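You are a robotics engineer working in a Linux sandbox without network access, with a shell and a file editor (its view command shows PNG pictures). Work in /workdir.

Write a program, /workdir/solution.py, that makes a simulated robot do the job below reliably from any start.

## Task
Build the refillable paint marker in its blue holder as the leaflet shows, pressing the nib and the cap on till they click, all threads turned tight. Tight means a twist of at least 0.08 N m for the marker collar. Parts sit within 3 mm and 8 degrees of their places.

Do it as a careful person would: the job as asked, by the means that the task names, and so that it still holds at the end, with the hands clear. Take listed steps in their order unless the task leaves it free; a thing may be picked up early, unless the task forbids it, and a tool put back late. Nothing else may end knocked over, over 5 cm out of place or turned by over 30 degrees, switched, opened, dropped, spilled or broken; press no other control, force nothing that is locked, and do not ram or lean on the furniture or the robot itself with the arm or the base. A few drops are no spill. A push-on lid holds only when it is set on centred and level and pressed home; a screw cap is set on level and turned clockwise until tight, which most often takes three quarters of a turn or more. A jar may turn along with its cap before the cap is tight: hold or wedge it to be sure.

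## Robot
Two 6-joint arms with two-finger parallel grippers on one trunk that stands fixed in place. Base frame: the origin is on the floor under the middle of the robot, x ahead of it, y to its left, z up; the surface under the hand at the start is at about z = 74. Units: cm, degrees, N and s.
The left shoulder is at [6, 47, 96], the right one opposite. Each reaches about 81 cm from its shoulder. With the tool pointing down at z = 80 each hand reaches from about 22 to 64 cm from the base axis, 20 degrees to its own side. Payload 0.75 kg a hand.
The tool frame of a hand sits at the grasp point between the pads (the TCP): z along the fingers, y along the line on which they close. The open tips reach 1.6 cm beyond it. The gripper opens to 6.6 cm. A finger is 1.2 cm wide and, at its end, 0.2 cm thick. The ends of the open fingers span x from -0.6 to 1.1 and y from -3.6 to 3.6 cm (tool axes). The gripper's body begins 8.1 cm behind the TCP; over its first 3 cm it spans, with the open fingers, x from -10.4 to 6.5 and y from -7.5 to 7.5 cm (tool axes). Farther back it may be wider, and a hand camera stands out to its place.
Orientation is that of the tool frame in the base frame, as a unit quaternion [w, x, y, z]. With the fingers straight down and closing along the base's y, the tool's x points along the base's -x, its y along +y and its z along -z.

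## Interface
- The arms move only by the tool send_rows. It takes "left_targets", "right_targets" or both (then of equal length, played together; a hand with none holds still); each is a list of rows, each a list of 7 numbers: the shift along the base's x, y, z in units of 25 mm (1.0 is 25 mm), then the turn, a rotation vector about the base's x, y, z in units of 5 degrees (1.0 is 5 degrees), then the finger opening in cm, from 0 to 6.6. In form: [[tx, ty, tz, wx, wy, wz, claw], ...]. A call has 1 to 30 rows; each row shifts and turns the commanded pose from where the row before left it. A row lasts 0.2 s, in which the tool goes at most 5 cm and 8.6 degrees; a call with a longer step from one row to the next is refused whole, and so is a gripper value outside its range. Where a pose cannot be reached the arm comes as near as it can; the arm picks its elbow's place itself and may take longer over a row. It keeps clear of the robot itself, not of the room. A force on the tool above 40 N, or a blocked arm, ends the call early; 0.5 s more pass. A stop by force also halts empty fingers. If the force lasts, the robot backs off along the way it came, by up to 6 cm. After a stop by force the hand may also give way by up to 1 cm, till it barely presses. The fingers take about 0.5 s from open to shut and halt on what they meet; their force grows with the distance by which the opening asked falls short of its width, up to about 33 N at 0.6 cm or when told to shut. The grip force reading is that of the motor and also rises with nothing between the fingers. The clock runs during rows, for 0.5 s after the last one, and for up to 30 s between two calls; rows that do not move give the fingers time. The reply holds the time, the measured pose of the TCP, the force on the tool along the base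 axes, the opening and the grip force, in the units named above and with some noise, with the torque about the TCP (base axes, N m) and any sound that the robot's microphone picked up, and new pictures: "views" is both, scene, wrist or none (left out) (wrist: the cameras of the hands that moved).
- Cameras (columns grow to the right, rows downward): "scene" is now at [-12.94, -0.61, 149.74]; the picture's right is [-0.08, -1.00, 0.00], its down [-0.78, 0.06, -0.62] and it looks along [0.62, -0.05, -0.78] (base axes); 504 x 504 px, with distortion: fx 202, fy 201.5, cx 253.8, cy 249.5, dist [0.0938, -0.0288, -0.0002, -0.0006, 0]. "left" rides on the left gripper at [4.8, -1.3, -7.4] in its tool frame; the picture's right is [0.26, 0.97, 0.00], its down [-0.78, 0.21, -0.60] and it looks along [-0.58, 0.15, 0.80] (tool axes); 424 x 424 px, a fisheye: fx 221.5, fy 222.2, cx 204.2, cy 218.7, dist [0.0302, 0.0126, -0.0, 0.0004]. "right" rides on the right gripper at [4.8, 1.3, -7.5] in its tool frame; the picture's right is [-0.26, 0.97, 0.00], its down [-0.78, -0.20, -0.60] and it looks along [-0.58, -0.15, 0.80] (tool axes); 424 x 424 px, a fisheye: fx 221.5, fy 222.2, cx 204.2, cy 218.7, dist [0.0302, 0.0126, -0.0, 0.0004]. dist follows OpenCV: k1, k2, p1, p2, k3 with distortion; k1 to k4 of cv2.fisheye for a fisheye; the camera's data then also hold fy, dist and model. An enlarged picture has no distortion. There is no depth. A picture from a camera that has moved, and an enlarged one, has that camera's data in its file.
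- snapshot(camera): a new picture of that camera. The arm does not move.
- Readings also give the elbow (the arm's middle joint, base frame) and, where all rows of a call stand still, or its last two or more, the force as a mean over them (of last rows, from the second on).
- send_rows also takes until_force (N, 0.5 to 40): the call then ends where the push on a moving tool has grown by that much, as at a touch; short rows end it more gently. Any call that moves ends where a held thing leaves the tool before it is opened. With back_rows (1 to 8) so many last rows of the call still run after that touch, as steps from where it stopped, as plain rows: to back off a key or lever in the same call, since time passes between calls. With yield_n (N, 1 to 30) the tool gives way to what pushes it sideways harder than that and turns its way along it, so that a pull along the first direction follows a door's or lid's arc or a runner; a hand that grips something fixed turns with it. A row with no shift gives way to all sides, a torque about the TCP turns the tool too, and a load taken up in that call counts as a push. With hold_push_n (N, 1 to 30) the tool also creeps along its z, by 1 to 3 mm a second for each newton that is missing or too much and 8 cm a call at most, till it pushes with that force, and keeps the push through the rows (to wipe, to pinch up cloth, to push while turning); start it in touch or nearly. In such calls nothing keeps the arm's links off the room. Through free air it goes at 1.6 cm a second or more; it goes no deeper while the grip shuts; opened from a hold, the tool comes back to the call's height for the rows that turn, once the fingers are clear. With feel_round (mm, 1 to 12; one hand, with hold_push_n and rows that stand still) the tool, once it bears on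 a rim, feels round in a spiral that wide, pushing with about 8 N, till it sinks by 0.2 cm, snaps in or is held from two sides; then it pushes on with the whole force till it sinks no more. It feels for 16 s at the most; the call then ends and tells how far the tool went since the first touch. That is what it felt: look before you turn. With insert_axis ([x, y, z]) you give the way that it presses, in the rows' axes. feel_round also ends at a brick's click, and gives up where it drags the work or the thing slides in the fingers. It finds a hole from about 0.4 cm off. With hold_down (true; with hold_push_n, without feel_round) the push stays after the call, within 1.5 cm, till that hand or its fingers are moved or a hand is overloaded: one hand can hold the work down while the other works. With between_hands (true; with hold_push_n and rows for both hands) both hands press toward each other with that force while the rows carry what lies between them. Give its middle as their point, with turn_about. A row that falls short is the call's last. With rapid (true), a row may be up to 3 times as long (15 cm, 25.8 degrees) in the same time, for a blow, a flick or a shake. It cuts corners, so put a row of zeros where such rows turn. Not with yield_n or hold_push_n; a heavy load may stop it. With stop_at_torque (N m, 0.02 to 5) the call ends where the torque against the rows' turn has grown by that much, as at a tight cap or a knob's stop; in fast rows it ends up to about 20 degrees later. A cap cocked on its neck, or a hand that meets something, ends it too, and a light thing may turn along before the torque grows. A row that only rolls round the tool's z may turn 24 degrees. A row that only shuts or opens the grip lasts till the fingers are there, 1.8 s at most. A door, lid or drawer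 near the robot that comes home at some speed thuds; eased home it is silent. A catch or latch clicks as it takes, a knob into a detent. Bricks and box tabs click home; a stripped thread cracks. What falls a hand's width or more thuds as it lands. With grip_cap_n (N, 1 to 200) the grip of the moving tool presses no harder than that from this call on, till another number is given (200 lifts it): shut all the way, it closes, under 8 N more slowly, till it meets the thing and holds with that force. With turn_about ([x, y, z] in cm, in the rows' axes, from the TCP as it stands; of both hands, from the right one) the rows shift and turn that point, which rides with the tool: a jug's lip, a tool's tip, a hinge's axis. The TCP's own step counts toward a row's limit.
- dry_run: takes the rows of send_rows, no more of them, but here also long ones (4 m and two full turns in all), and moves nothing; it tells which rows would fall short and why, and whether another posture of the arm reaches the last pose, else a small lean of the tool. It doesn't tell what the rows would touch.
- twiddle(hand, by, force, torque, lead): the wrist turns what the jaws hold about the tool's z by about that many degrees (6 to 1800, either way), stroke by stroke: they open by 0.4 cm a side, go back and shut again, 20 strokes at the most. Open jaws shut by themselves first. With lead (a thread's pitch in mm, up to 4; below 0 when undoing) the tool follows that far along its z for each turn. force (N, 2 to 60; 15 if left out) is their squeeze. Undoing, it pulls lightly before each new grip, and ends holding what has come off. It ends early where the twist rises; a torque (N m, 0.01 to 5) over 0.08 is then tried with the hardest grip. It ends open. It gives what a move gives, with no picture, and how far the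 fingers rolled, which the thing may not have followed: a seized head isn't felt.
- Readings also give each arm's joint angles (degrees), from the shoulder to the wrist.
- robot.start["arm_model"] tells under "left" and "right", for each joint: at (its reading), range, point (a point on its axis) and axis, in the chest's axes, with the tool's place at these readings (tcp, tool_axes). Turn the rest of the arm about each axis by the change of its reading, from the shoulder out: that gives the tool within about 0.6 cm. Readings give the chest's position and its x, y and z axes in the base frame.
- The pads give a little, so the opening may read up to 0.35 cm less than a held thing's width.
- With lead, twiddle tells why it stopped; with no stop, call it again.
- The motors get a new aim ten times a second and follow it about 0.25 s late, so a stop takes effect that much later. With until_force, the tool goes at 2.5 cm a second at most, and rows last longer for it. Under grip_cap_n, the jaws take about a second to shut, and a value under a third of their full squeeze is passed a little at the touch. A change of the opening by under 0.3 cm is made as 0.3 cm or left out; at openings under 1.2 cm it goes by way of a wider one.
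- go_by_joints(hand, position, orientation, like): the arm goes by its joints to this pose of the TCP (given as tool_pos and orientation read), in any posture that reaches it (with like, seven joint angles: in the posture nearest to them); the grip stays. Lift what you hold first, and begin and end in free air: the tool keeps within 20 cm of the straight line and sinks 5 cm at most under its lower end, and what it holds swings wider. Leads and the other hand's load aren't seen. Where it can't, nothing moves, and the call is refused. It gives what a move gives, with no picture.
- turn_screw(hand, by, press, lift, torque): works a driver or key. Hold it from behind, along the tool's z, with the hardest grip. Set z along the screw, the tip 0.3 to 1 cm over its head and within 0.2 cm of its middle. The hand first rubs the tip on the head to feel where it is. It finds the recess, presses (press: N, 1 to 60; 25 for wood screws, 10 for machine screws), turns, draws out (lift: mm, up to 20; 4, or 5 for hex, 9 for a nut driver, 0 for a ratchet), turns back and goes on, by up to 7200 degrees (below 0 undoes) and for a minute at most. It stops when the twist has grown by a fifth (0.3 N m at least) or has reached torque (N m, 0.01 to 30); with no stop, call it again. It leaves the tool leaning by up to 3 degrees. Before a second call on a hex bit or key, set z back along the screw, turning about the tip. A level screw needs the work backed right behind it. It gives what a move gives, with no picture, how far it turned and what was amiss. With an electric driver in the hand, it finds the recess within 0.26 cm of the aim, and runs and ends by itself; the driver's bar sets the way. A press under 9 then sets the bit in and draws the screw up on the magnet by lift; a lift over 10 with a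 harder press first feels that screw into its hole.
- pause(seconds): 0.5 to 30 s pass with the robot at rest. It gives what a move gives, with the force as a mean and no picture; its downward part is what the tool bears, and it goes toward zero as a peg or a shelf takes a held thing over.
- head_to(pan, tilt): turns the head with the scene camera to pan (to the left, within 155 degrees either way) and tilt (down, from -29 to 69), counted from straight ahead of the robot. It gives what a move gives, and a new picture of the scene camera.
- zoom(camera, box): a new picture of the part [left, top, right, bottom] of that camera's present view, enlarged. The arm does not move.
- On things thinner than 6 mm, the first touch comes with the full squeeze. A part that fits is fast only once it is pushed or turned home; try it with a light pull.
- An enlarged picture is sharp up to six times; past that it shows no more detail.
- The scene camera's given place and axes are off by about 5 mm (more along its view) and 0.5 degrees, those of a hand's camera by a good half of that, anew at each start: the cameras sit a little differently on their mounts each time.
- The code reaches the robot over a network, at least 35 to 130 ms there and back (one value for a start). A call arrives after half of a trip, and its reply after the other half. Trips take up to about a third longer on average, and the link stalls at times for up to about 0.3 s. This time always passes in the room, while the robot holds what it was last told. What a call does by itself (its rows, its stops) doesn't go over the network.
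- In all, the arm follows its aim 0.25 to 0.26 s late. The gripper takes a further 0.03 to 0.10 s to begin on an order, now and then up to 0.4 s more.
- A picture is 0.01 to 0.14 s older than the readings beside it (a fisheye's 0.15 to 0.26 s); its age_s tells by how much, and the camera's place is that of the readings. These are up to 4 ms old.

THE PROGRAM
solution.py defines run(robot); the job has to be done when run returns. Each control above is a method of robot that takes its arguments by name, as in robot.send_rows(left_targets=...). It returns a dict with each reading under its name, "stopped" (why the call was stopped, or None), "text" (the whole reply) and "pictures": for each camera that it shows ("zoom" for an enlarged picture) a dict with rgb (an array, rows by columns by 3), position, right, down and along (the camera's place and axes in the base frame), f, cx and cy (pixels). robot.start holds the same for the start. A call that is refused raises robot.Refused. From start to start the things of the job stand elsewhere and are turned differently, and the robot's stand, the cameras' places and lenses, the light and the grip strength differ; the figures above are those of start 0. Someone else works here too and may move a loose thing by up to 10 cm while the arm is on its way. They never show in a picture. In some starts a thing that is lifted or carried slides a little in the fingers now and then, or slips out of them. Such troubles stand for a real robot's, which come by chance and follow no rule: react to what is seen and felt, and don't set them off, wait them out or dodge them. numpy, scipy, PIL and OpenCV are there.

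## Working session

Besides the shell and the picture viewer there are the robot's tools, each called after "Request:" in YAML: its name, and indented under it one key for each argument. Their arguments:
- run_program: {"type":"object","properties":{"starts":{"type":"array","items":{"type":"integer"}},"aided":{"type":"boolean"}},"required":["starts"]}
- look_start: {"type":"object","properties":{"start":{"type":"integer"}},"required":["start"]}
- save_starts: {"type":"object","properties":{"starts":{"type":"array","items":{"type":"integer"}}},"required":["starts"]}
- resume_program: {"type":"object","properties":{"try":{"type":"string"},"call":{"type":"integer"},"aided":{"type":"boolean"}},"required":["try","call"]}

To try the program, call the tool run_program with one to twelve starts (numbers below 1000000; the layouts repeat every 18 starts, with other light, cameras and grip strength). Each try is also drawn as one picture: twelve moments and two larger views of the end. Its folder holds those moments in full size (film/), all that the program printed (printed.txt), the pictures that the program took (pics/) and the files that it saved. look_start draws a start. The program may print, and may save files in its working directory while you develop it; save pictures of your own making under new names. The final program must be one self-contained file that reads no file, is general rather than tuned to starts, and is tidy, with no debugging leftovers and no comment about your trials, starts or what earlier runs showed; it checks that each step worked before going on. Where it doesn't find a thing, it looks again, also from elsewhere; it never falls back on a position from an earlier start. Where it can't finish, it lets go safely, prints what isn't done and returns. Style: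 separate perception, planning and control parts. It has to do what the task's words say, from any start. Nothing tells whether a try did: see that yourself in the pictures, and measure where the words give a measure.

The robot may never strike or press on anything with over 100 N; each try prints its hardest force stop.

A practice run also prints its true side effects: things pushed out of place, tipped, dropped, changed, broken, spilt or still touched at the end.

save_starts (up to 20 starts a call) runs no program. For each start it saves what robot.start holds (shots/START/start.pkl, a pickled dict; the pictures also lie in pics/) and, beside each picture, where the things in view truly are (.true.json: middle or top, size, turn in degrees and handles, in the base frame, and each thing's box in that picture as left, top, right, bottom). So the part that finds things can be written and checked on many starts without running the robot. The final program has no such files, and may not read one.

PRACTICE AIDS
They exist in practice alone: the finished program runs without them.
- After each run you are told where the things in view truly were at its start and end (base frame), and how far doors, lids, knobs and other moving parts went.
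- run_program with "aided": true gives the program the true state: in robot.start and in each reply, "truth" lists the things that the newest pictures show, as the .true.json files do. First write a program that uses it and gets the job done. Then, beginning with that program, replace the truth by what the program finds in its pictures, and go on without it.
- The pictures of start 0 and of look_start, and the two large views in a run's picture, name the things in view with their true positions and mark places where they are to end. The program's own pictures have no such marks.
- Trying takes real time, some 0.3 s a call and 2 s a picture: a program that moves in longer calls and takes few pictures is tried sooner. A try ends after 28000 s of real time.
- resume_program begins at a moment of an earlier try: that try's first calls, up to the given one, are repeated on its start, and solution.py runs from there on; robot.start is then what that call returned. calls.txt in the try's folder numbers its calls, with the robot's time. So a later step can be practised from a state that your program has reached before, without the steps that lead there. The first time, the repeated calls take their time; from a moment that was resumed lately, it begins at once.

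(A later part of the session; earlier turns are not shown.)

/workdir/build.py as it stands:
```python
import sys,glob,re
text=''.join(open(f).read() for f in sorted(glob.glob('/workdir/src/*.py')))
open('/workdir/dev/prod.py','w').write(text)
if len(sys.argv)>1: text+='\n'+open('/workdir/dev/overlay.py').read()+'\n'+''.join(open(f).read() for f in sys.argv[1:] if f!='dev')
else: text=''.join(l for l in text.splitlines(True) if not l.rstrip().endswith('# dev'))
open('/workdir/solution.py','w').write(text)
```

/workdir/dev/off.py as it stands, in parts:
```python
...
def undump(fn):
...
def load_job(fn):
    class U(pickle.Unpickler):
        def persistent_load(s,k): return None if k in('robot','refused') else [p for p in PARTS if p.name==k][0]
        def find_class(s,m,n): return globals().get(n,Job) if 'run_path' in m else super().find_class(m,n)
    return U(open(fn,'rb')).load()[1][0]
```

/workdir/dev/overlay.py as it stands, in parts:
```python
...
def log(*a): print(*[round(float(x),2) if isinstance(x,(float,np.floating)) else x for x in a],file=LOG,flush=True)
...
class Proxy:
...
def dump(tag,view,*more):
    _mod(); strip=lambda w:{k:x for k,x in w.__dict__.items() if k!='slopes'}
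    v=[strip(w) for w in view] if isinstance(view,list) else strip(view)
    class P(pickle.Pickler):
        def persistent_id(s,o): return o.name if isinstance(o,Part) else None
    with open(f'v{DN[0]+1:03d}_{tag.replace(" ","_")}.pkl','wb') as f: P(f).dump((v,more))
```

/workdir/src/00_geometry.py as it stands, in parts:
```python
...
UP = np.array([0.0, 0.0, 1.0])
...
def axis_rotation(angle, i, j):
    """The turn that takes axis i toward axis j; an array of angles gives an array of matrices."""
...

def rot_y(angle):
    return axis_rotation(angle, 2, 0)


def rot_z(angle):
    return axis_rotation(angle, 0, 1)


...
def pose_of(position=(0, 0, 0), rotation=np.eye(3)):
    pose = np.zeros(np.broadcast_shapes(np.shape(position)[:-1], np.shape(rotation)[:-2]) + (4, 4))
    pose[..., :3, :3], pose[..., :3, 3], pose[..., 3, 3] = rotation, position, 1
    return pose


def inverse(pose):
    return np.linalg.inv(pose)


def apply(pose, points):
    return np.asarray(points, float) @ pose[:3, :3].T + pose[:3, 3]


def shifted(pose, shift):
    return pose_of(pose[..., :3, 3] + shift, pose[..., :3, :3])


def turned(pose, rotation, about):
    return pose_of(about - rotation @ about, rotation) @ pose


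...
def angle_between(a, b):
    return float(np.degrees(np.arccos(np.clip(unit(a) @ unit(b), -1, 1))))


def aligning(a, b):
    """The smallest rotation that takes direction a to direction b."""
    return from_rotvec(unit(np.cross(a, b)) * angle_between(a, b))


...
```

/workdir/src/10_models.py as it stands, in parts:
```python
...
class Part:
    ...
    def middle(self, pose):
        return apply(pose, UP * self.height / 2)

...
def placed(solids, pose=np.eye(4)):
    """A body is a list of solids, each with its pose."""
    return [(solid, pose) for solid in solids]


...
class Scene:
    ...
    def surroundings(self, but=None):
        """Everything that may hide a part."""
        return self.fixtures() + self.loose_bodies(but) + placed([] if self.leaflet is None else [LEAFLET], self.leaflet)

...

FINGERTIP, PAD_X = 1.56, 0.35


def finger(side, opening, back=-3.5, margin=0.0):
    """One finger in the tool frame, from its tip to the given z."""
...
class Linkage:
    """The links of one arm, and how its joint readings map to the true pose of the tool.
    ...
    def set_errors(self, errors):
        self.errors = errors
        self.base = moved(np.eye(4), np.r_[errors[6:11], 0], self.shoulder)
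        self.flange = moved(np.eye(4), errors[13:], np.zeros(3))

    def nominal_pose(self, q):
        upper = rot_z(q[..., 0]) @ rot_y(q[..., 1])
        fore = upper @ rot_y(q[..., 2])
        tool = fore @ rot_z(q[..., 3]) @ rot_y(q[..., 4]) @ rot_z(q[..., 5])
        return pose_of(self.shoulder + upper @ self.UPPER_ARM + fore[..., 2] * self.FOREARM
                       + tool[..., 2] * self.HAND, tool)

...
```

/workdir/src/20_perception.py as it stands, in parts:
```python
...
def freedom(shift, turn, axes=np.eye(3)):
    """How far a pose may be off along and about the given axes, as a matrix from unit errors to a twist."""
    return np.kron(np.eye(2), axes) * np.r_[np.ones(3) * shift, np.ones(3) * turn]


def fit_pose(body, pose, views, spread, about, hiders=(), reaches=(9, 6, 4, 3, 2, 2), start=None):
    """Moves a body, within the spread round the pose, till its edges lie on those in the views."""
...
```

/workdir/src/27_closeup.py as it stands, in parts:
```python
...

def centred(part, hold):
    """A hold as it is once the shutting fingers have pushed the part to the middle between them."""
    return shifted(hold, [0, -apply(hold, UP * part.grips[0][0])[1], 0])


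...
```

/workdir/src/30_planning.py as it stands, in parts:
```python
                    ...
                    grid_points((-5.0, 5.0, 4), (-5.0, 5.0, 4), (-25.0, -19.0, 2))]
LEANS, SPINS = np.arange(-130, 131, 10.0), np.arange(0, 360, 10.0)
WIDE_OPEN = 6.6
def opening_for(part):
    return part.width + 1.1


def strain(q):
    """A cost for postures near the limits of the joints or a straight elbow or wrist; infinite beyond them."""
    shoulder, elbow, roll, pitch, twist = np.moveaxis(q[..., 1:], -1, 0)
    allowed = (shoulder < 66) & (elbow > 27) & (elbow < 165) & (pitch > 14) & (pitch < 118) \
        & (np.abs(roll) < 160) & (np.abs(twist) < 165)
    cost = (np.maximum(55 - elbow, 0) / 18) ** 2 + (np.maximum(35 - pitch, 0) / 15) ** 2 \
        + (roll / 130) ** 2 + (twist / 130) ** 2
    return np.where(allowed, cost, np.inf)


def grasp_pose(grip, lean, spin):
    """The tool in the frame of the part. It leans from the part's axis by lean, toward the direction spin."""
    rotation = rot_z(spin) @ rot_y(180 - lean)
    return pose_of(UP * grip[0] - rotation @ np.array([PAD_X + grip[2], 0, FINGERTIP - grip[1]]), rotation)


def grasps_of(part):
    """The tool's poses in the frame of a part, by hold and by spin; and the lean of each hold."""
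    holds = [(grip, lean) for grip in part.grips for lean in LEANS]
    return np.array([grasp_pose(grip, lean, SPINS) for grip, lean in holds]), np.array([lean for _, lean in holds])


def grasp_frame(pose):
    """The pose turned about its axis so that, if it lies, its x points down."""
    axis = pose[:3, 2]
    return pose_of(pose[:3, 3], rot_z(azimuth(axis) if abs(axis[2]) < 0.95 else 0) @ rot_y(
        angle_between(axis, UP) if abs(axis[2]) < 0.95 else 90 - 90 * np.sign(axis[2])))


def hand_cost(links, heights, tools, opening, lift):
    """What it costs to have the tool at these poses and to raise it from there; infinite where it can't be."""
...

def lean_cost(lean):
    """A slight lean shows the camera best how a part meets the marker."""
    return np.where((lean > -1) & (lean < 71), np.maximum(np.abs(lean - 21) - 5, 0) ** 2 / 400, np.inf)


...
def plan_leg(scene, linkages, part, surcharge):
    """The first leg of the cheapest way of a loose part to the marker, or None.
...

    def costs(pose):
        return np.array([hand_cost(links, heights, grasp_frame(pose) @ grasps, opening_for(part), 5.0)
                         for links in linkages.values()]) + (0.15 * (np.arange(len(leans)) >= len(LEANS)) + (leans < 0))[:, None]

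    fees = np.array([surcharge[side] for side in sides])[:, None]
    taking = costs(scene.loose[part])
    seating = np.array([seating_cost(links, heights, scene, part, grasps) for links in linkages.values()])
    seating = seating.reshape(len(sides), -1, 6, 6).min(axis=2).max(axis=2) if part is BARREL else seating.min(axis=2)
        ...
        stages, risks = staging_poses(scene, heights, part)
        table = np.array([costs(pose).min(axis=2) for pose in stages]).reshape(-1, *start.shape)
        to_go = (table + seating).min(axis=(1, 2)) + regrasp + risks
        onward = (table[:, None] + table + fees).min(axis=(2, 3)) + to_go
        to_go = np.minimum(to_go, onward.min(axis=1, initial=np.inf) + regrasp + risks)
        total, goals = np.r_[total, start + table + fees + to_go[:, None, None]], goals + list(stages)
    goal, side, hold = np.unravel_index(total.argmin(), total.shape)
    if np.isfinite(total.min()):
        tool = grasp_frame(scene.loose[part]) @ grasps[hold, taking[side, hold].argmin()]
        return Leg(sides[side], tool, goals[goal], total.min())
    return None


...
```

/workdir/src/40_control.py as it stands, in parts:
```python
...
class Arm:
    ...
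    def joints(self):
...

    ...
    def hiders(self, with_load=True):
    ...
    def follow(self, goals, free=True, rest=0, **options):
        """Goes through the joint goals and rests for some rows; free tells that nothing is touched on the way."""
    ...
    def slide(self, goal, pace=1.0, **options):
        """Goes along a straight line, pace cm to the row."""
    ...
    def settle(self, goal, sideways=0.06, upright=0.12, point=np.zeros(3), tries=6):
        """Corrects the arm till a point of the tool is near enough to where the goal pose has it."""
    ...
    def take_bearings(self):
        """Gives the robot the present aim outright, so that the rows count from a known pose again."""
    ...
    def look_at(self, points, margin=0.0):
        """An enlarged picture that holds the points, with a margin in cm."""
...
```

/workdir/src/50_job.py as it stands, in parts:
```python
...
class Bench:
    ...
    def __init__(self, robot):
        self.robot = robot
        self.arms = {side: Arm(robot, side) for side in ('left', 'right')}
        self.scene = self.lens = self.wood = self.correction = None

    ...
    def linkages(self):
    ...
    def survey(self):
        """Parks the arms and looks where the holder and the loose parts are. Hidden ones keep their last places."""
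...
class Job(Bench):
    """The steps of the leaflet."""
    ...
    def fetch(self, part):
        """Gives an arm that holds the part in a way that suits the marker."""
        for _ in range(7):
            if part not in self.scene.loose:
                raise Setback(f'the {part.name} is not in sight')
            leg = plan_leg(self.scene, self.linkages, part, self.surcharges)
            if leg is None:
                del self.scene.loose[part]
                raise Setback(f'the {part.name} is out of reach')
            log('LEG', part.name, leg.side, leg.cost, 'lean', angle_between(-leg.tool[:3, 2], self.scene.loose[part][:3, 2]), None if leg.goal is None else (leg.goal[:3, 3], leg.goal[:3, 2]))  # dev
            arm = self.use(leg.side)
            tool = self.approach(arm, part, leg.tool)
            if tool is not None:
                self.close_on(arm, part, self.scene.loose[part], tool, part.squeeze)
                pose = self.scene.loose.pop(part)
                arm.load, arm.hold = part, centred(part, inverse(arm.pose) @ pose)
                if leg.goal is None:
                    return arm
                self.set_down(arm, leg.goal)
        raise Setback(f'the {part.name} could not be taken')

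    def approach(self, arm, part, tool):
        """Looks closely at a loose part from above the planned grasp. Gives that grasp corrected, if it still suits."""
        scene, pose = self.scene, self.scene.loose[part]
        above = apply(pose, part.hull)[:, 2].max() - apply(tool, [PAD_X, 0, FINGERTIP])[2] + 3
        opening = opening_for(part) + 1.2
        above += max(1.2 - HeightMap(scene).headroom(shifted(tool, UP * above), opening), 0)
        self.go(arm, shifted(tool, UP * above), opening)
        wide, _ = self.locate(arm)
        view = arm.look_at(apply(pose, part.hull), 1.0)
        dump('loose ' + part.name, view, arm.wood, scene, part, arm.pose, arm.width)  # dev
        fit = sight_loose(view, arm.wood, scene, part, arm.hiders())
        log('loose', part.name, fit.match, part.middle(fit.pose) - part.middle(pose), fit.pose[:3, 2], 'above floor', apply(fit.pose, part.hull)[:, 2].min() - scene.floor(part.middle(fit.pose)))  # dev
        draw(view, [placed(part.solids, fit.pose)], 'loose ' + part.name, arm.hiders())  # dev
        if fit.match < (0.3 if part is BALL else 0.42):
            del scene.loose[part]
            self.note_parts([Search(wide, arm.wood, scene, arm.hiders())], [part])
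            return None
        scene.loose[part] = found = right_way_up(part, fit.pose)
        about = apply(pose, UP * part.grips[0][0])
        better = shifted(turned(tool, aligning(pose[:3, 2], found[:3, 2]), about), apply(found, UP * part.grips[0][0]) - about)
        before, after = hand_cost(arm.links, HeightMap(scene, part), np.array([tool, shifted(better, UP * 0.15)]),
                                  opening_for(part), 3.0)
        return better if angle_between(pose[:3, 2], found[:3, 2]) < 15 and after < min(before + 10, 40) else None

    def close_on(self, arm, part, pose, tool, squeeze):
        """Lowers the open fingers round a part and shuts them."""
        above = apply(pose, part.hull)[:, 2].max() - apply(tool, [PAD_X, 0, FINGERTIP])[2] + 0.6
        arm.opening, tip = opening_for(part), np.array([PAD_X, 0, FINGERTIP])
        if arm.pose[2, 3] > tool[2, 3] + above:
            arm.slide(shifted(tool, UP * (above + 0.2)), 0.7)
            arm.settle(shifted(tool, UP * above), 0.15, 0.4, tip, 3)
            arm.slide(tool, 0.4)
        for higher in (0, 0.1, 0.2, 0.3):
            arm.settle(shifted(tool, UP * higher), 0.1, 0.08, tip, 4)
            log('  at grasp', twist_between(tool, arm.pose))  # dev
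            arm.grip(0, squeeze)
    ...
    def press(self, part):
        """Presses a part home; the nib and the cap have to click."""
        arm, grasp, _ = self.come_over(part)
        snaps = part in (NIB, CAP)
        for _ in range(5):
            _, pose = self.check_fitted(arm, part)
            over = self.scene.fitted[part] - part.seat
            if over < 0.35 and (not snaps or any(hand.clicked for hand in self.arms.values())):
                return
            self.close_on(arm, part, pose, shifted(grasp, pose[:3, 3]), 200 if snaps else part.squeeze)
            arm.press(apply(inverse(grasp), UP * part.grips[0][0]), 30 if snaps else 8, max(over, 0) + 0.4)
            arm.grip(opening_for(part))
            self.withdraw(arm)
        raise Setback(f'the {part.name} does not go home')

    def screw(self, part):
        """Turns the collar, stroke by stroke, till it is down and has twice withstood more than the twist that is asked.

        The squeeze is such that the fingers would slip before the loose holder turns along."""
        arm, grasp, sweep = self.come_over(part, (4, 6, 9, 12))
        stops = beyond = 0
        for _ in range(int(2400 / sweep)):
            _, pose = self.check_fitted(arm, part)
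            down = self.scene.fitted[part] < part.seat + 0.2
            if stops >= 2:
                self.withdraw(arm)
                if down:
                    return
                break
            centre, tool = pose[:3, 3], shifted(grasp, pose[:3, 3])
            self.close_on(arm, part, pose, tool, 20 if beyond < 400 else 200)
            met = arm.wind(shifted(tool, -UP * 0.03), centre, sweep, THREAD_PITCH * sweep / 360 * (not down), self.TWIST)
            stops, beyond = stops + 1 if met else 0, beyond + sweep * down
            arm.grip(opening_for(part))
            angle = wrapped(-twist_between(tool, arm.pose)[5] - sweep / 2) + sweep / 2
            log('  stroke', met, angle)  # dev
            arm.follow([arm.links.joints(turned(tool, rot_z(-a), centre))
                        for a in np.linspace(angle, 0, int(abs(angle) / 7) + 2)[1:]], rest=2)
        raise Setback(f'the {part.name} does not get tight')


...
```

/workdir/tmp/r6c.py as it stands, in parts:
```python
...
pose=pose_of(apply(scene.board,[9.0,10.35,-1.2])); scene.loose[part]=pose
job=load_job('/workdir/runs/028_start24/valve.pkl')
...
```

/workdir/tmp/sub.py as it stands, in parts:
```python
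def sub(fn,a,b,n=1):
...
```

```bash
cd /workdir && export OMP_NUM_THREADS=1 && sed -i 's/shoulder < 66/shoulder < 68.5/' src/30_planning.py && python3 build.py dev && python3 tmp/r6c.py | tail -52 | head -36
cat > dev/e9.py <<'E'
def run(robot):
    robot=Proxy(robot); job=Job(robot); job.survey()
    arm=job.arms['left']
    q=np.array([-5.,55,45,0,70,0])
    arm.follow([np.array([-5.,30,60,0,70,0])]); arm.take_bearings()
    arm.follow([np.array([-5.,55,40,0,50,0])])
    for s in (62,65,66,67,68,69,70,71):
        arm.follow([np.array([-5.,s,30,0,40,0])],rest=2)
        print(s,arm.aim,arm.joints,arm.reply['left_joint angles'],arm.pose[:3,3],arm.reply['text'][:arm.reply['text'].find('clock')][:150])
    arm.follow([np.array([-5.,30,60,0,70,0])])
E
python3 - <<'E'
exec(open('/workdir/dev/off.py').read())
L=Linkage([6,47,96])
for q in ([-5.,30,60,0,70,0],[-5.,55,40,0,50,0],[-5,62,30,0,40,0],[-5,71,30,0,40,0]): print(L.nominal_pose(np.array(q,float))[:3,3])
E
```

```text
[[-175.0, 175.0], [-104.0, 70.0], [0.0, 0.0], [2.0, 178.0], [-175.0, 175.0], [-105.0, 126.0], [-175.0, 175.0]] [51.31, 13.23, 0.0, 73.0, 0.0, 94.65, 51.12]
[  0.1    0.19   0.1    1.79   2.   -15.    10.   170.     1.69 -42.29  63.65  44.08  -0.25  54.31 146.51]
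[  0.1    0.19   0.1    0.33   1.    15.   -10.   350.     0.84 -41.91  65.4   40.16  -0.38  56.48 -33.07]
[  0.09   0.09   0.1    0.33   1.    15.   -10.     0.     0.91 -42.94  65.48  40.01   3.67  56.86 -45.79]
[  0.09   0.09   0.1    1.79   2.   -15.    10.   180.     1.54 -43.42  63.99  43.38   3.92  55.01 133.51]
[  0.09   0.12   0.09   1.67   2.   -20.    10.   170.     1.24 -43.33  60.05  52.55   4.15  45.4  142.56]
[  0.06   0.06   0.08   1.     2.   -25.    10.   170.     1.13 -44.41  57.55  59.17  10.29  37.61 136.63]
[  0.04   0.04   0.34   0.65   2.   -25.     0.   180.     1.46 -48.33  65.5   42.25  22.1   57.06 122.03]
[  0.03   0.03   0.1    5.45   2.   -15.    10.   160.     1.98 -41.16  64.05  43.27  -4.4   55.16 159.48]
[  0.03   0.03   0.1    5.05   1.    15.   -10.   340.     0.95 -40.89  66.11  38.73  -4.37  57.65 -20.44]
[  0.     0.01   0.     3.07   2.    -5.    15.   190.     2.34 -40.54  67.66  35.46  -6.27  62.21 131.01]
[ -0.    -0.     0.09   1.01   2.   -20.    10.   180.     1.06 -44.72  60.95  50.71   9.72  47.61 128.27]
[ -0.01   0.15  -0.01   5.95   2.   -10.    15.   160.     2.97 -38.85  68.19  34.85 -12.    62.94 163.99]
[ -0.01   0.12  -0.01   1.05   1.    10.   -15.     0.     0.99 -40.4   66.03  39.    -5.53  57.73 -39.48]
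[ -0.01   0.31  -0.01   5.95   2.   -10.    15.   170.     2.16 -39.81  65.74  39.82  -9.1   58.51 152.55]
[ -0.01   0.31  -0.01   4.21   1.    10.   -15.   350.     1.44 -39.45  68.02  34.96  -8.97  61.11 -27.52]
[ -0.01   0.12  -0.01   2.58   2.   -10.    15.   180.     1.69 -40.86  64.32  42.7   -5.5   55.7  140.22]
[ -0.01  -0.01   0.35   0.84   2.   -20.     0.   170.     1.91 -46.17  65.82  40.17  13.71  58.38 138.22]
[ -0.01  -0.01   0.09   4.36   1.    20.   -10.   340.     0.14 -41.61  61.26  49.59  -2.02  46.95 -22.29]
[ -0.01  -0.01   0.09   2.47   2.   -20.    10.   160.     1.48 -41.9   59.9   52.85  -1.93  45.04 157.43]
[ -0.02   0.01  -0.02   1.87   2.   -15.    15.   180.     1.17 -42.14  60.81  50.66  -0.91  47.46 136.37]
[ -0.02   0.26  -0.02   5.1    2.   -15.    15.   170.     1.43 -40.8   61.28  49.69  -6.29  48.62 150.52]
[ -0.02   0.1   -0.02   5.1    2.   -15.    15.   160.     1.79 -39.53  62.52  47.15 -10.98  51.5  163.91]
[ -0.02   0.1   -0.02   4.72   1.    15.   -15.   340.     0.51 -39.26  64.32  43.15 -10.77  53.72 -16.3 ]
[ -0.02   0.26  -0.02   0.43   1.    15.   -15.   350.     0.32 -40.42  62.73  46.38  -6.29  50.51 -29.27]
[ -0.02   0.01  -0.02   0.42   1.    15.   -15.     0.     0.29 -41.65  61.96  47.95  -1.12  49.02 -43.06]

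[  0.04   0.04   0.34   0.65   2.   -25.     0.   180.     1.46 -48.33  65.5   42.25  22.1   57.06 122.03]
[ -0.01  -0.01   0.35   0.84   2.   -20.     0.   170.     1.91 -46.17  65.82  40.17  13.71  58.38 138.22]
[ -0.08  -0.08   0.34   0.65   2.   -25.     0.   170.     1.21 -47.18  62.15  49.09  19.46  50.04 132.7 ]
[ -0.13  -0.13   0.35   1.34   2.   -20.     0.   160.     1.72 -45.09  63.57  44.75  10.34  53.89 150.12]
[ -0.18  -0.18   0.34   0.65   2.   -25.     0.   160.     1.3  -45.83  59.93  53.64  15.18  44.67 145.4 ]
[ -0.2   -0.2    0.11   0.43   0.   -25.     0.   180.     1.36 -48.52  65.18  43.34  22.34  56.4  121.48]
[ -0.26  -0.26   0.15   1.14   0.   -20.     0.   170.     1.75 -46.32  65.26  41.71  13.9   57.47 137.78]
[ -0.29  -0.29   0.35   1.66   2.   -20.     0.   150.     1.79 -43.89  62.24  47.45   6.06  51.01 163.09]

[ 62.77  42.03 100.24]
[75.07 40.96 89.36]
[79.82 40.54 90.42]
[78.05 40.7  78.89]
```

```bash
cd /workdir && export OMP_NUM_THREADS=1 && rm dev/e9.py && cat tmp/sub.py && cat tmp/f.py && cp -r src tmp/src_0320 && python3 - <<'E'
exec(open('/workdir/tmp/sub.py').read())
sub('30','shoulder < 68.5','shoulder < 67')
sub('00','''def rot_y(angle):''','''def rot_x(angle):
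    return axis_rotation(angle, 1, 2)


def rot_y(angle):''')
sub('30','''def grasp_pose(grip, lean, spin):
    """The tool in the frame of the part. It leans from the part's axis by lean, toward the direction spin."""
    rotation = rot_z(spin) @ rot_y(180 - lean)
''','''def grasp_pose(grip, lean, spin, cant):
    """The tool in the frame of the part. It leans from the part's axis toward the direction spin, and cants across it."""
    rotation = rot_z(spin) @ rot_x(cant) @ rot_y(180 - lean)
''')
sub('30','''def grasps_of(part):''','''def grasps_of(part, cant=0):''')
sub('30','''grasp_pose(grip, lean, SPINS) for''','''grasp_pose(grip, lean, SPINS, cant) for''')
sub('30','''LEANS, SPINS = np.arange(-130, 131, 10.0), np.arange(0, 360, 10.0)''','''LEANS, SPINS, CANTS = np.arange(-130, 131, 10.0), np.arange(0, 360, 10.0), np.array([0, -10, 10])''')
sub('30','''    def costs(pose):
        return np.array([hand_cost(links, heights, grasp_frame(pose) @ grasps, opening_for(part), 5.0)
                         for links in linkages.values()]) + (0.15 * (np.arange(len(leans)) >= len(LEANS)) + (leans < 0))[:, None]

    fees = np.array([surcharge[side] for side in sides])[:, None]
    taking = costs(scene.loose[part])
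''','''    takes = np.concatenate([grasps_of(part, cant)[0] for cant in CANTS], axis=1)
    dislike = 0.15 * (np.arange(len(leans)) >= len(LEANS)) + (leans < 0)

    def costs(pose, tools=grasps):
        return np.array([hand_cost(links, heights, grasp_frame(pose) @ tools, opening_for(part), 5.0)
                         for links in linkages.values()]) + dislike[:, None]

    fees = np.array([surcharge[side] for side in sides])[:, None]
    taking = costs(scene.loose[part], takes) + np.repeat(np.abs(CANTS), len(SPINS)) * (0.1 + 0.3 * part.height)
''')
sub('30','''@ grasps[hold, taking[side, hold].argmin()]''','''@ takes[hold, taking[side, hold].argmin()]''')
sub('27','''    """A hold as it is once the shutting fingers have pushed the part to the middle between them."""
    return shifted(hold, [0, -apply(hold, UP * part.grips[0][0])[1], 0])
''','''    """A hold as it is once the shutting fingers have set the part square in the middle between them."""
    grip, axis = apply(hold, UP * part.grips[0][0]), hold[:3, 2]
    return shifted(turned(hold, aligning(axis, axis * [1, 0, 1]), grip), [0, -grip[1], 0])
''')
E
python3 build.py dev; cat > tmp/r6b.py <<'E'
exec(open('/workdir/dev/off.py').read())
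view,wood,scene,part,tool,width=undump('/workdir/runs/028_start24/v017_loose_foam_ring.pkl')
job=load_job('/workdir/runs/028_start24/valve.pkl')
def dense(opening):
    c=finger(1,opening).corners
    p=np.concatenate([np.linspace(c[i],c[i]+(c[i+4]-c[i])*.5,40) for i in range(4)])
    return np.r_[p,p*[1,-1,1]]
def sd(points):
    p=apply(inverse(scene.board),points)
    dx,dz=p[:,0]-8,p[:,2]
    d=np.where((dx>0)&(dz>0),np.hypot(dx,dz),np.maximum(dx,dz))
    return np.array([d.min(),(p[:,2]+1.2).min()])
rng=np.random.default_rng(0)
for k in range(14):
    dx=rng.uniform(-.15,.15); e=np.zeros(19); e[:6]=rng.normal(0,2,6); job.linkages['left'].set_errors(e)
    scene.loose[part]=pose_of(apply(scene.board,[9.0+dx,10.35,-1.2])); t=time.time(); leg=plan_leg(scene,job.linkages,part,{'left':0,'right':0})
    print(round(dx,2),round(time.time()-t,1),None if leg is None else (leg.side,round(float(leg.cost),1),leg.tool[:3,2],leg.tool[:3,1],sd(apply(leg.tool,dense(2.62))),job.linkages['left'].joints(leg.tool)[1:3]))
E
python3 tmp/r6b.py
```

```text
def sub(fn,a,b,n=1):
    fn='/workdir/src/'+fn if not fn.startswith('/') else fn
    import glob; fn=glob.glob(fn+'*')[0]
    s=open(fn).read(); assert s.count(a)>=1,(fn,a); open(fn,'w').write(s.replace(a,b) if n==0 else s.replace(a,b,n))
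exec(open('/workdir/dev/off.py').read())
B={b[0]:b[1:] for b in pickle.load(open('boards.pkl','rb'))}
P=pickle.load(open('poses.pkl','rb'))
LK={'left':Linkage([6,47,95.98]),'right':Linkage([6,-47,95.98])}
st=pickle.load(open('/workdir/shots/0/start.pkl','rb')); LK={s:Linkage(st['arm_model'][s]['point'][1]+np.array(st['chest position'])) for s in LK}; print(LK['left'].shoulder)
only=[int(a) for a in sys.argv[1:]]
for n,(H,fix,L) in B.items():
    if only and n not in only: continue
    S=Scene(H,H,L); t0=time.time()
    for p in PARTS:
        if (n,p.name) in P: S.loose[p]=P[n,p.name]
    S.loose[BALL]=H@raised(STANDS[-1][1],1.0); line=f'{n:2d}'; fee={'left':0,'right':0}
    for p in PARTS:
        if p not in S.loose: S.fitted[p]=p.seat; continue
        line+=f' | {p.name[:4]}'
        for k in range(4):
            leg=plan_leg(S,LK,p,fee)
            if leg is None: line+=' NONE'; break
            lean=angle_between(-leg.tool[:3,2],S.loose[p][:3,2]); line+=f' {leg.side[0]}{lean:.0f}/{leg.cost:.1f}'
            hold=inverse(leg.tool)@S.loose[p]
            if leg.goal is None:
                if plan_seating(S,LK[leg.side],p,hold) is None: line+='!'
                break
            g=plan_setting_down(S,LK[leg.side],p,hold,leg.goal); line+='>'+('U' if g[2,2]>.7 else 'L'); S.loose[p]=g
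        del S.loose[p]; S.fitted[p]=p.seat
        if p in (COLLAR,NIB,CAP):
            c=plan_clasp(S,LK,p,fee,(4,6,9,12) if p is COLLAR else (0,))
            line+=' [none]' if c is None else f' [{c[0][0]}{angle_between(-c[1][:3,2],UP):.0f} {c[2]:.0f}]'
    print(line,round(time.time()-t0),flush=True)
0.04 4.7 ('left', 12.7, array([ 0.34, -0.16, -0.93]), array([-0.  , -0.98,  0.17]), array([0.01, 0.09]), array([59.74, 50.34]))
0.07 4.4 ('left', 12.7, array([ 0.34, -0.16, -0.93]), array([-0.  , -0.98,  0.17]), array([0.04, 0.09]), array([63.61, 51.69]))
0.07 3.3 ('left', 12.7, array([ 0.34, -0.16, -0.93]), array([-0.  , -0.98,  0.17]), array([0.04, 0.09]), array([62.17, 51.07]))
-0.11 3.8 ('left', 13.0, array([ 0.31, -0.22, -0.93]), array([-0.17, -0.97,  0.17]), array([0.03, 0.09]), array([59.13, 51.18]))
0.06 3.8 ('left', 12.7, array([ 0.34, -0.16, -0.93]), array([-0.  , -0.98,  0.17]), array([0.02, 0.09]), array([63.07, 50.91]))
-0.06 4.6 ('left', 12.9, array([ 0.31, -0.22, -0.93]), array([-0.17, -0.97,  0.17]), array([0.08, 0.09]), array([60.2, 51.2]))
0.03 3.4 ('left', 12.6, array([ 0.34, -0.16, -0.93]), array([-0.  , -0.98,  0.17]), array([-0.  ,  0.09]), array([60.47, 51.23]))
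0.1 3.1 ('left', 12.7, array([ 0.34, -0.16, -0.93]), array([-0.  , -0.98,  0.17]), array([0.05, 0.09]), array([63.56, 50.33]))
-0.01 3.1 ('left', 12.6, array([ 0.34, -0.16, -0.93]), array([-0.  , -0.98,  0.17]), array([-0.  ,  0.09]), array([63.28, 52.1 ]))
0.02 3.0 ('left', 13.0, array([ 0.34, -0.16, -0.93]), array([-0.  , -0.98,  0.17]), array([-0.  ,  0.09]), array([61.51, 47.45]))
0.04 3.4 ('left', 12.7, array([ 0.34, -0.16, -0.93]), array([-0.  , -0.98,  0.17]), array([0.01, 0.09]), array([59.01, 51.8 ]))
-0.01 3.3 ('left', 9.3, array([ 0.34, -0.  , -0.94]), array([-0., -1.,  0.]), array([0.13, 0.35]), array([65.39, 32.52]))
0.06 4.5 ('left', 12.9, array([ 0.34, -0.16, -0.93]), array([-0.  , -0.98,  0.17]), array([0.03, 0.09]), array([59.91, 47.87]))
0.11 4.4 ('left', 12.8, array([ 0.34, -0.16, -0.93]), array([-0.  , -0.98,  0.17]), array([0.06, 0.09]), array([62.63, 49.78]))
```

```bash
cd /workdir && export OMP_NUM_THREADS=1 && python3 - <<'E'
exec(open('/workdir/tmp/sub.py').read())
sub('27','''def centred(part, hold):''','''def still_there(view, scene, part, hiders):
    """Whether the view shows a loose part where the scene has it."""
    pose = scene.loose[part]
    fit = fit_pose(placed(part.solids), pose, [view], freedom(0.15, 1), part.middle(pose), hiders + scene.surroundings(part),
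                   (14, 9, 6, 4, 3, 2, 2))
    log('  still', part.name, fit.match, part.middle(fit.pose) - part.middle(pose))  # dev
    return fit.match > 0.2


def centred(part, hold):''')
sub('30','''def lean_cost(lean):''','''def overlap(part, pose, tool):
    """How far the fingertips are below the top of a part."""
    return apply(pose, part.hull)[:, 2].max() - apply(tool, TIP)[2]


def lean_cost(lean):''')
sub('10','''FINGERTIP, PAD_X = 1.56, 0.35
''','''FINGERTIP, PAD_X = 1.56, 0.35
TIP = np.array([PAD_X, 0, FINGERTIP])
''')
sub('50','''        above = apply(pose, part.hull)[:, 2].max() - apply(tool, [PAD_X, 0, FINGERTIP])[2] + 3
        opening = opening_for(part) + 1.2
''','''        above, opening = overlap(part, pose, tool) + 3, opening_for(part) + 1.2
''')
sub('50','''        return better if angle_between(pose[:3, 2], found[:3, 2]) < 15 and after < min(before + 10, 40) else None

    def close_on(self, arm, part, pose, tool, squeeze):
        """Lowers the open fingers round a part and shuts them."""
        above = apply(pose, part.hull)[:, 2].max() - apply(tool, [PAD_X, 0, FINGERTIP])[2] + 0.6
        arm.opening, tip = opening_for(part), np.array([PAD_X, 0, FINGERTIP])
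        if arm.pose[2, 3] > tool[2, 3] + above:
            arm.slide(shifted(tool, UP * (above + 0.2)), 0.7)
            arm.settle(shifted(tool, UP * above), 0.15, 0.4, tip, 3)
            arm.slide(tool, 0.4)
        for higher in (0, 0.1, 0.2, 0.3):
            arm.settle(shifted(tool, UP * higher), 0.1, 0.08, tip, 4)
''','''        if angle_between(pose[:3, 2], found[:3, 2]) > 15 or after > min(before + 10, 40):
            return None
        self.hover(arm, part, found, better)
        view = arm.look_at(apply(found, part.hull), 0.5)
        dump('still ' + part.name, view, arm.wood, scene, part, arm.pose, arm.width)  # dev
        return better if still_there(view, scene, part, arm.hiders()) else None

    @staticmethod
    def hover(arm, part, pose, tool):
        """Lowers the open fingers toward a grasp, till they are just over the part."""
        above, arm.opening = overlap(part, pose, tool) + 0.6, opening_for(part)
        if arm.pose[2, 3] > tool[2, 3] + above:
            arm.slide(shifted(tool, UP * (above + 0.2)), 0.7)
            arm.settle(shifted(tool, UP * above), 0.15, 0.4, TIP, 3)

    @staticmethod
    def close_on(arm, part, tool, squeeze):
        """Lowers the open fingers round a part and shuts them."""
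        if arm.pose[2, 3] > tool[2, 3] + 0.4:
            arm.slide(tool, 0.4)
        for higher in (0, 0.1, 0.2, 0.3):
            arm.settle(shifted(tool, UP * higher), 0.1, 0.08, TIP, 4)
''')
sub('50','''self.close_on(arm, part, self.scene.loose[part], tool, part.squeeze)''','''self.close_on(arm, part, tool, part.squeeze)''')
sub('50','''            self.close_on(arm, part, pose, shifted(grasp, pose[:3, 3]), 200 if snaps else part.squeeze)
''','''            tool = shifted(grasp, pose[:3, 3])
            self.hover(arm, part, pose, tool)
            self.close_on(arm, part, tool, 200 if snaps else part.squeeze)
''')
sub('50','''            self.close_on(arm, part, pose, tool, 20 if beyond < 400 else 200)
''','''            self.hover(arm, part, pose, tool)
            self.close_on(arm, part, tool, 20 if beyond < 400 else 200)
''')
sub('50','[PAD_X, 0, FINGERTIP]','TIP',0)
sub('50','''self.scene = self.lens = self.wood = self.correction = None''','''self.scene = self.lens = self.wood = None''')
E
python3 build.py dev; grep -n "TIP" src/50*; (python3 tmp/f.py 0 1 2 3 4 5 6 7 8 > tmp/fa.txt &  python3 tmp/f.py 9 10 11 12 13 14 15 16 17 > tmp/fb.txt; wait); cat tmp/fa.txt tmp/fb.txt
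```

```text
311:            arm.settle(shifted(tool, UP * above), 0.15, 0.4, TIP, 3)
319:            arm.settle(shifted(tool, UP * higher), 0.1, 0.08, TIP, 4)
420:        tip = apply(arm.pose, TIP)
448:        self.go(arm, shifted(tool, UP * (scene.top + 1.8 + scene.holder[2, 3] - apply(tool, TIP)[2])),
[ 6.   47.   95.98]
 0 | barr r30/0.9 | ball r20/0.0 | valv l30/0.5 | foam r20/0.1 | coll r10/0.2 [r10 120] | nib r10/0.1 [r10 0] | cap r10/0.1 [r10 0] 3
 1 | barr l30/1.2 | ball l20/0.5 | valv l30/0.0 | foam r30/1.1 | coll r30/0.7 [l30 90] | nib r40/1.4 [l20 0] | cap l30/0.6 [l20 0] 3
 2 | barr l50/3.5 | ball r30/0.1 | valv l20/0.3 | foam r20/0.1 | coll r100/8.7>L r50/2.5 [r20 120] | nib r20/0.7 [r20 0] | cap r90/6.4>L r40/2.2 [r20 0] 9
 3 | barr r20/0.1 | ball r30/0.1 | valv l30/0.4 | foam l30/0.6 | coll r20/0.1 [r30 90] | nib r20/0.3 [r30 0] | cap r30/0.4 [r30 0] 3
 4 | barr r30/0.7 | ball l30/0.8 | valv r30/0.4 | foam r30/0.7 | coll r50/3.4 [l30 90] | nib l30/0.0 [l30 0] | cap l30/0.8 [l30 0] 3
 5 | barr l10/0.2 | ball l0/0.7 | valv l20/0.0 | foam l10/0.1 | coll l10/0.1 [l10 120] | nib l20/0.0 [l10 0] | cap l20/0.0 [l10 0] 4
 6 | barr r20/0.1 | ball r20/0.0 | valv r20/0.0 | foam l20/8.6>U r10/0.1 | coll r10/0.1 [r10 120] | nib r10/0.2 [r10 0] | cap l40/1.1 [r10 0] 8
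 7 | barr l20/0.1 | ball l10/0.5 | valv r30/0.0 | foam l10/0.1 | coll l20/0.3 [l10 120] | nib l10/0.2 [l10 0] | cap l30/0.1 [l10 0] 4
 8 | barr l10/0.2 | ball l0/0.6 | valv l10/0.1 | foam l10/0.3 | coll r120/9.2>L l50/4.3 [l10 120] | cap l20/0.0 [l10 0] 6
[ 6.   47.   95.98]
 9 | barr r20/0.2 | ball l10/0.3 | valv l50/3.8 | foam l20/0.0 | coll l30/0.1 [l20 120] | nib l20/0.1 [l20 0] | cap r100/6.5>L r40/2.2 [l20 0] 7
11 | barr r90/12.7>L r50/2.7 | ball l10/0.6 | valv l10/0.3 | foam r30/1.1 | coll l20/0.0 [l10 120] | nib l20/0.0 [l10 0] | cap r50/3.4 [l10 0] 5
12 | barr l10/0.2 | ball l10/0.3 | valv l20/0.0 | foam r40/1.9 | coll l20/0.0 [l20 120] | nib l20/0.0 [l20 0] | cap l30/0.9 [l20 0] 3
13 | barr l10/0.2 | ball l10/0.4 | valv l10/0.1 | foam l20/0.1 | coll r20/0.2 [l10 120] | nib l10/0.1 [l10 0] | cap r50/3.5 [l10 0] 4
14 | barr l50/3.7 | ball l0/0.6 | valv l10/0.1 | foam l10/0.2 | coll l30/0.6 [l10 120] | nib r30/0.4 [l10 0] | cap l10/0.1 [l10 0] 5
15 | barr l10/0.2 | ball l10/0.5 | valv l100/5.7>L r50/2.2 | foam l20/0.0 | coll l20/0.0 [l10 120] | nib l10/0.4 [l10 0] | cap l10/0.1 [l10 0] 6
16 | barr l20/0.1 | ball l10/0.3 | valv l10/0.5 | foam r30/0.7 | coll l10/0.2 [l10 120] | nib r40/0.8 [l10 0] | cap r50/3.3 [l10 0] 4
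17 | barr l20/0.1 | ball l10/0.3 | valv l10/0.5 | foam r20/0.3 | coll l20/0.1 [l20 120] | nib r30/0.4 [l20 0] | cap l30/0.0 [l20 0] 3
```

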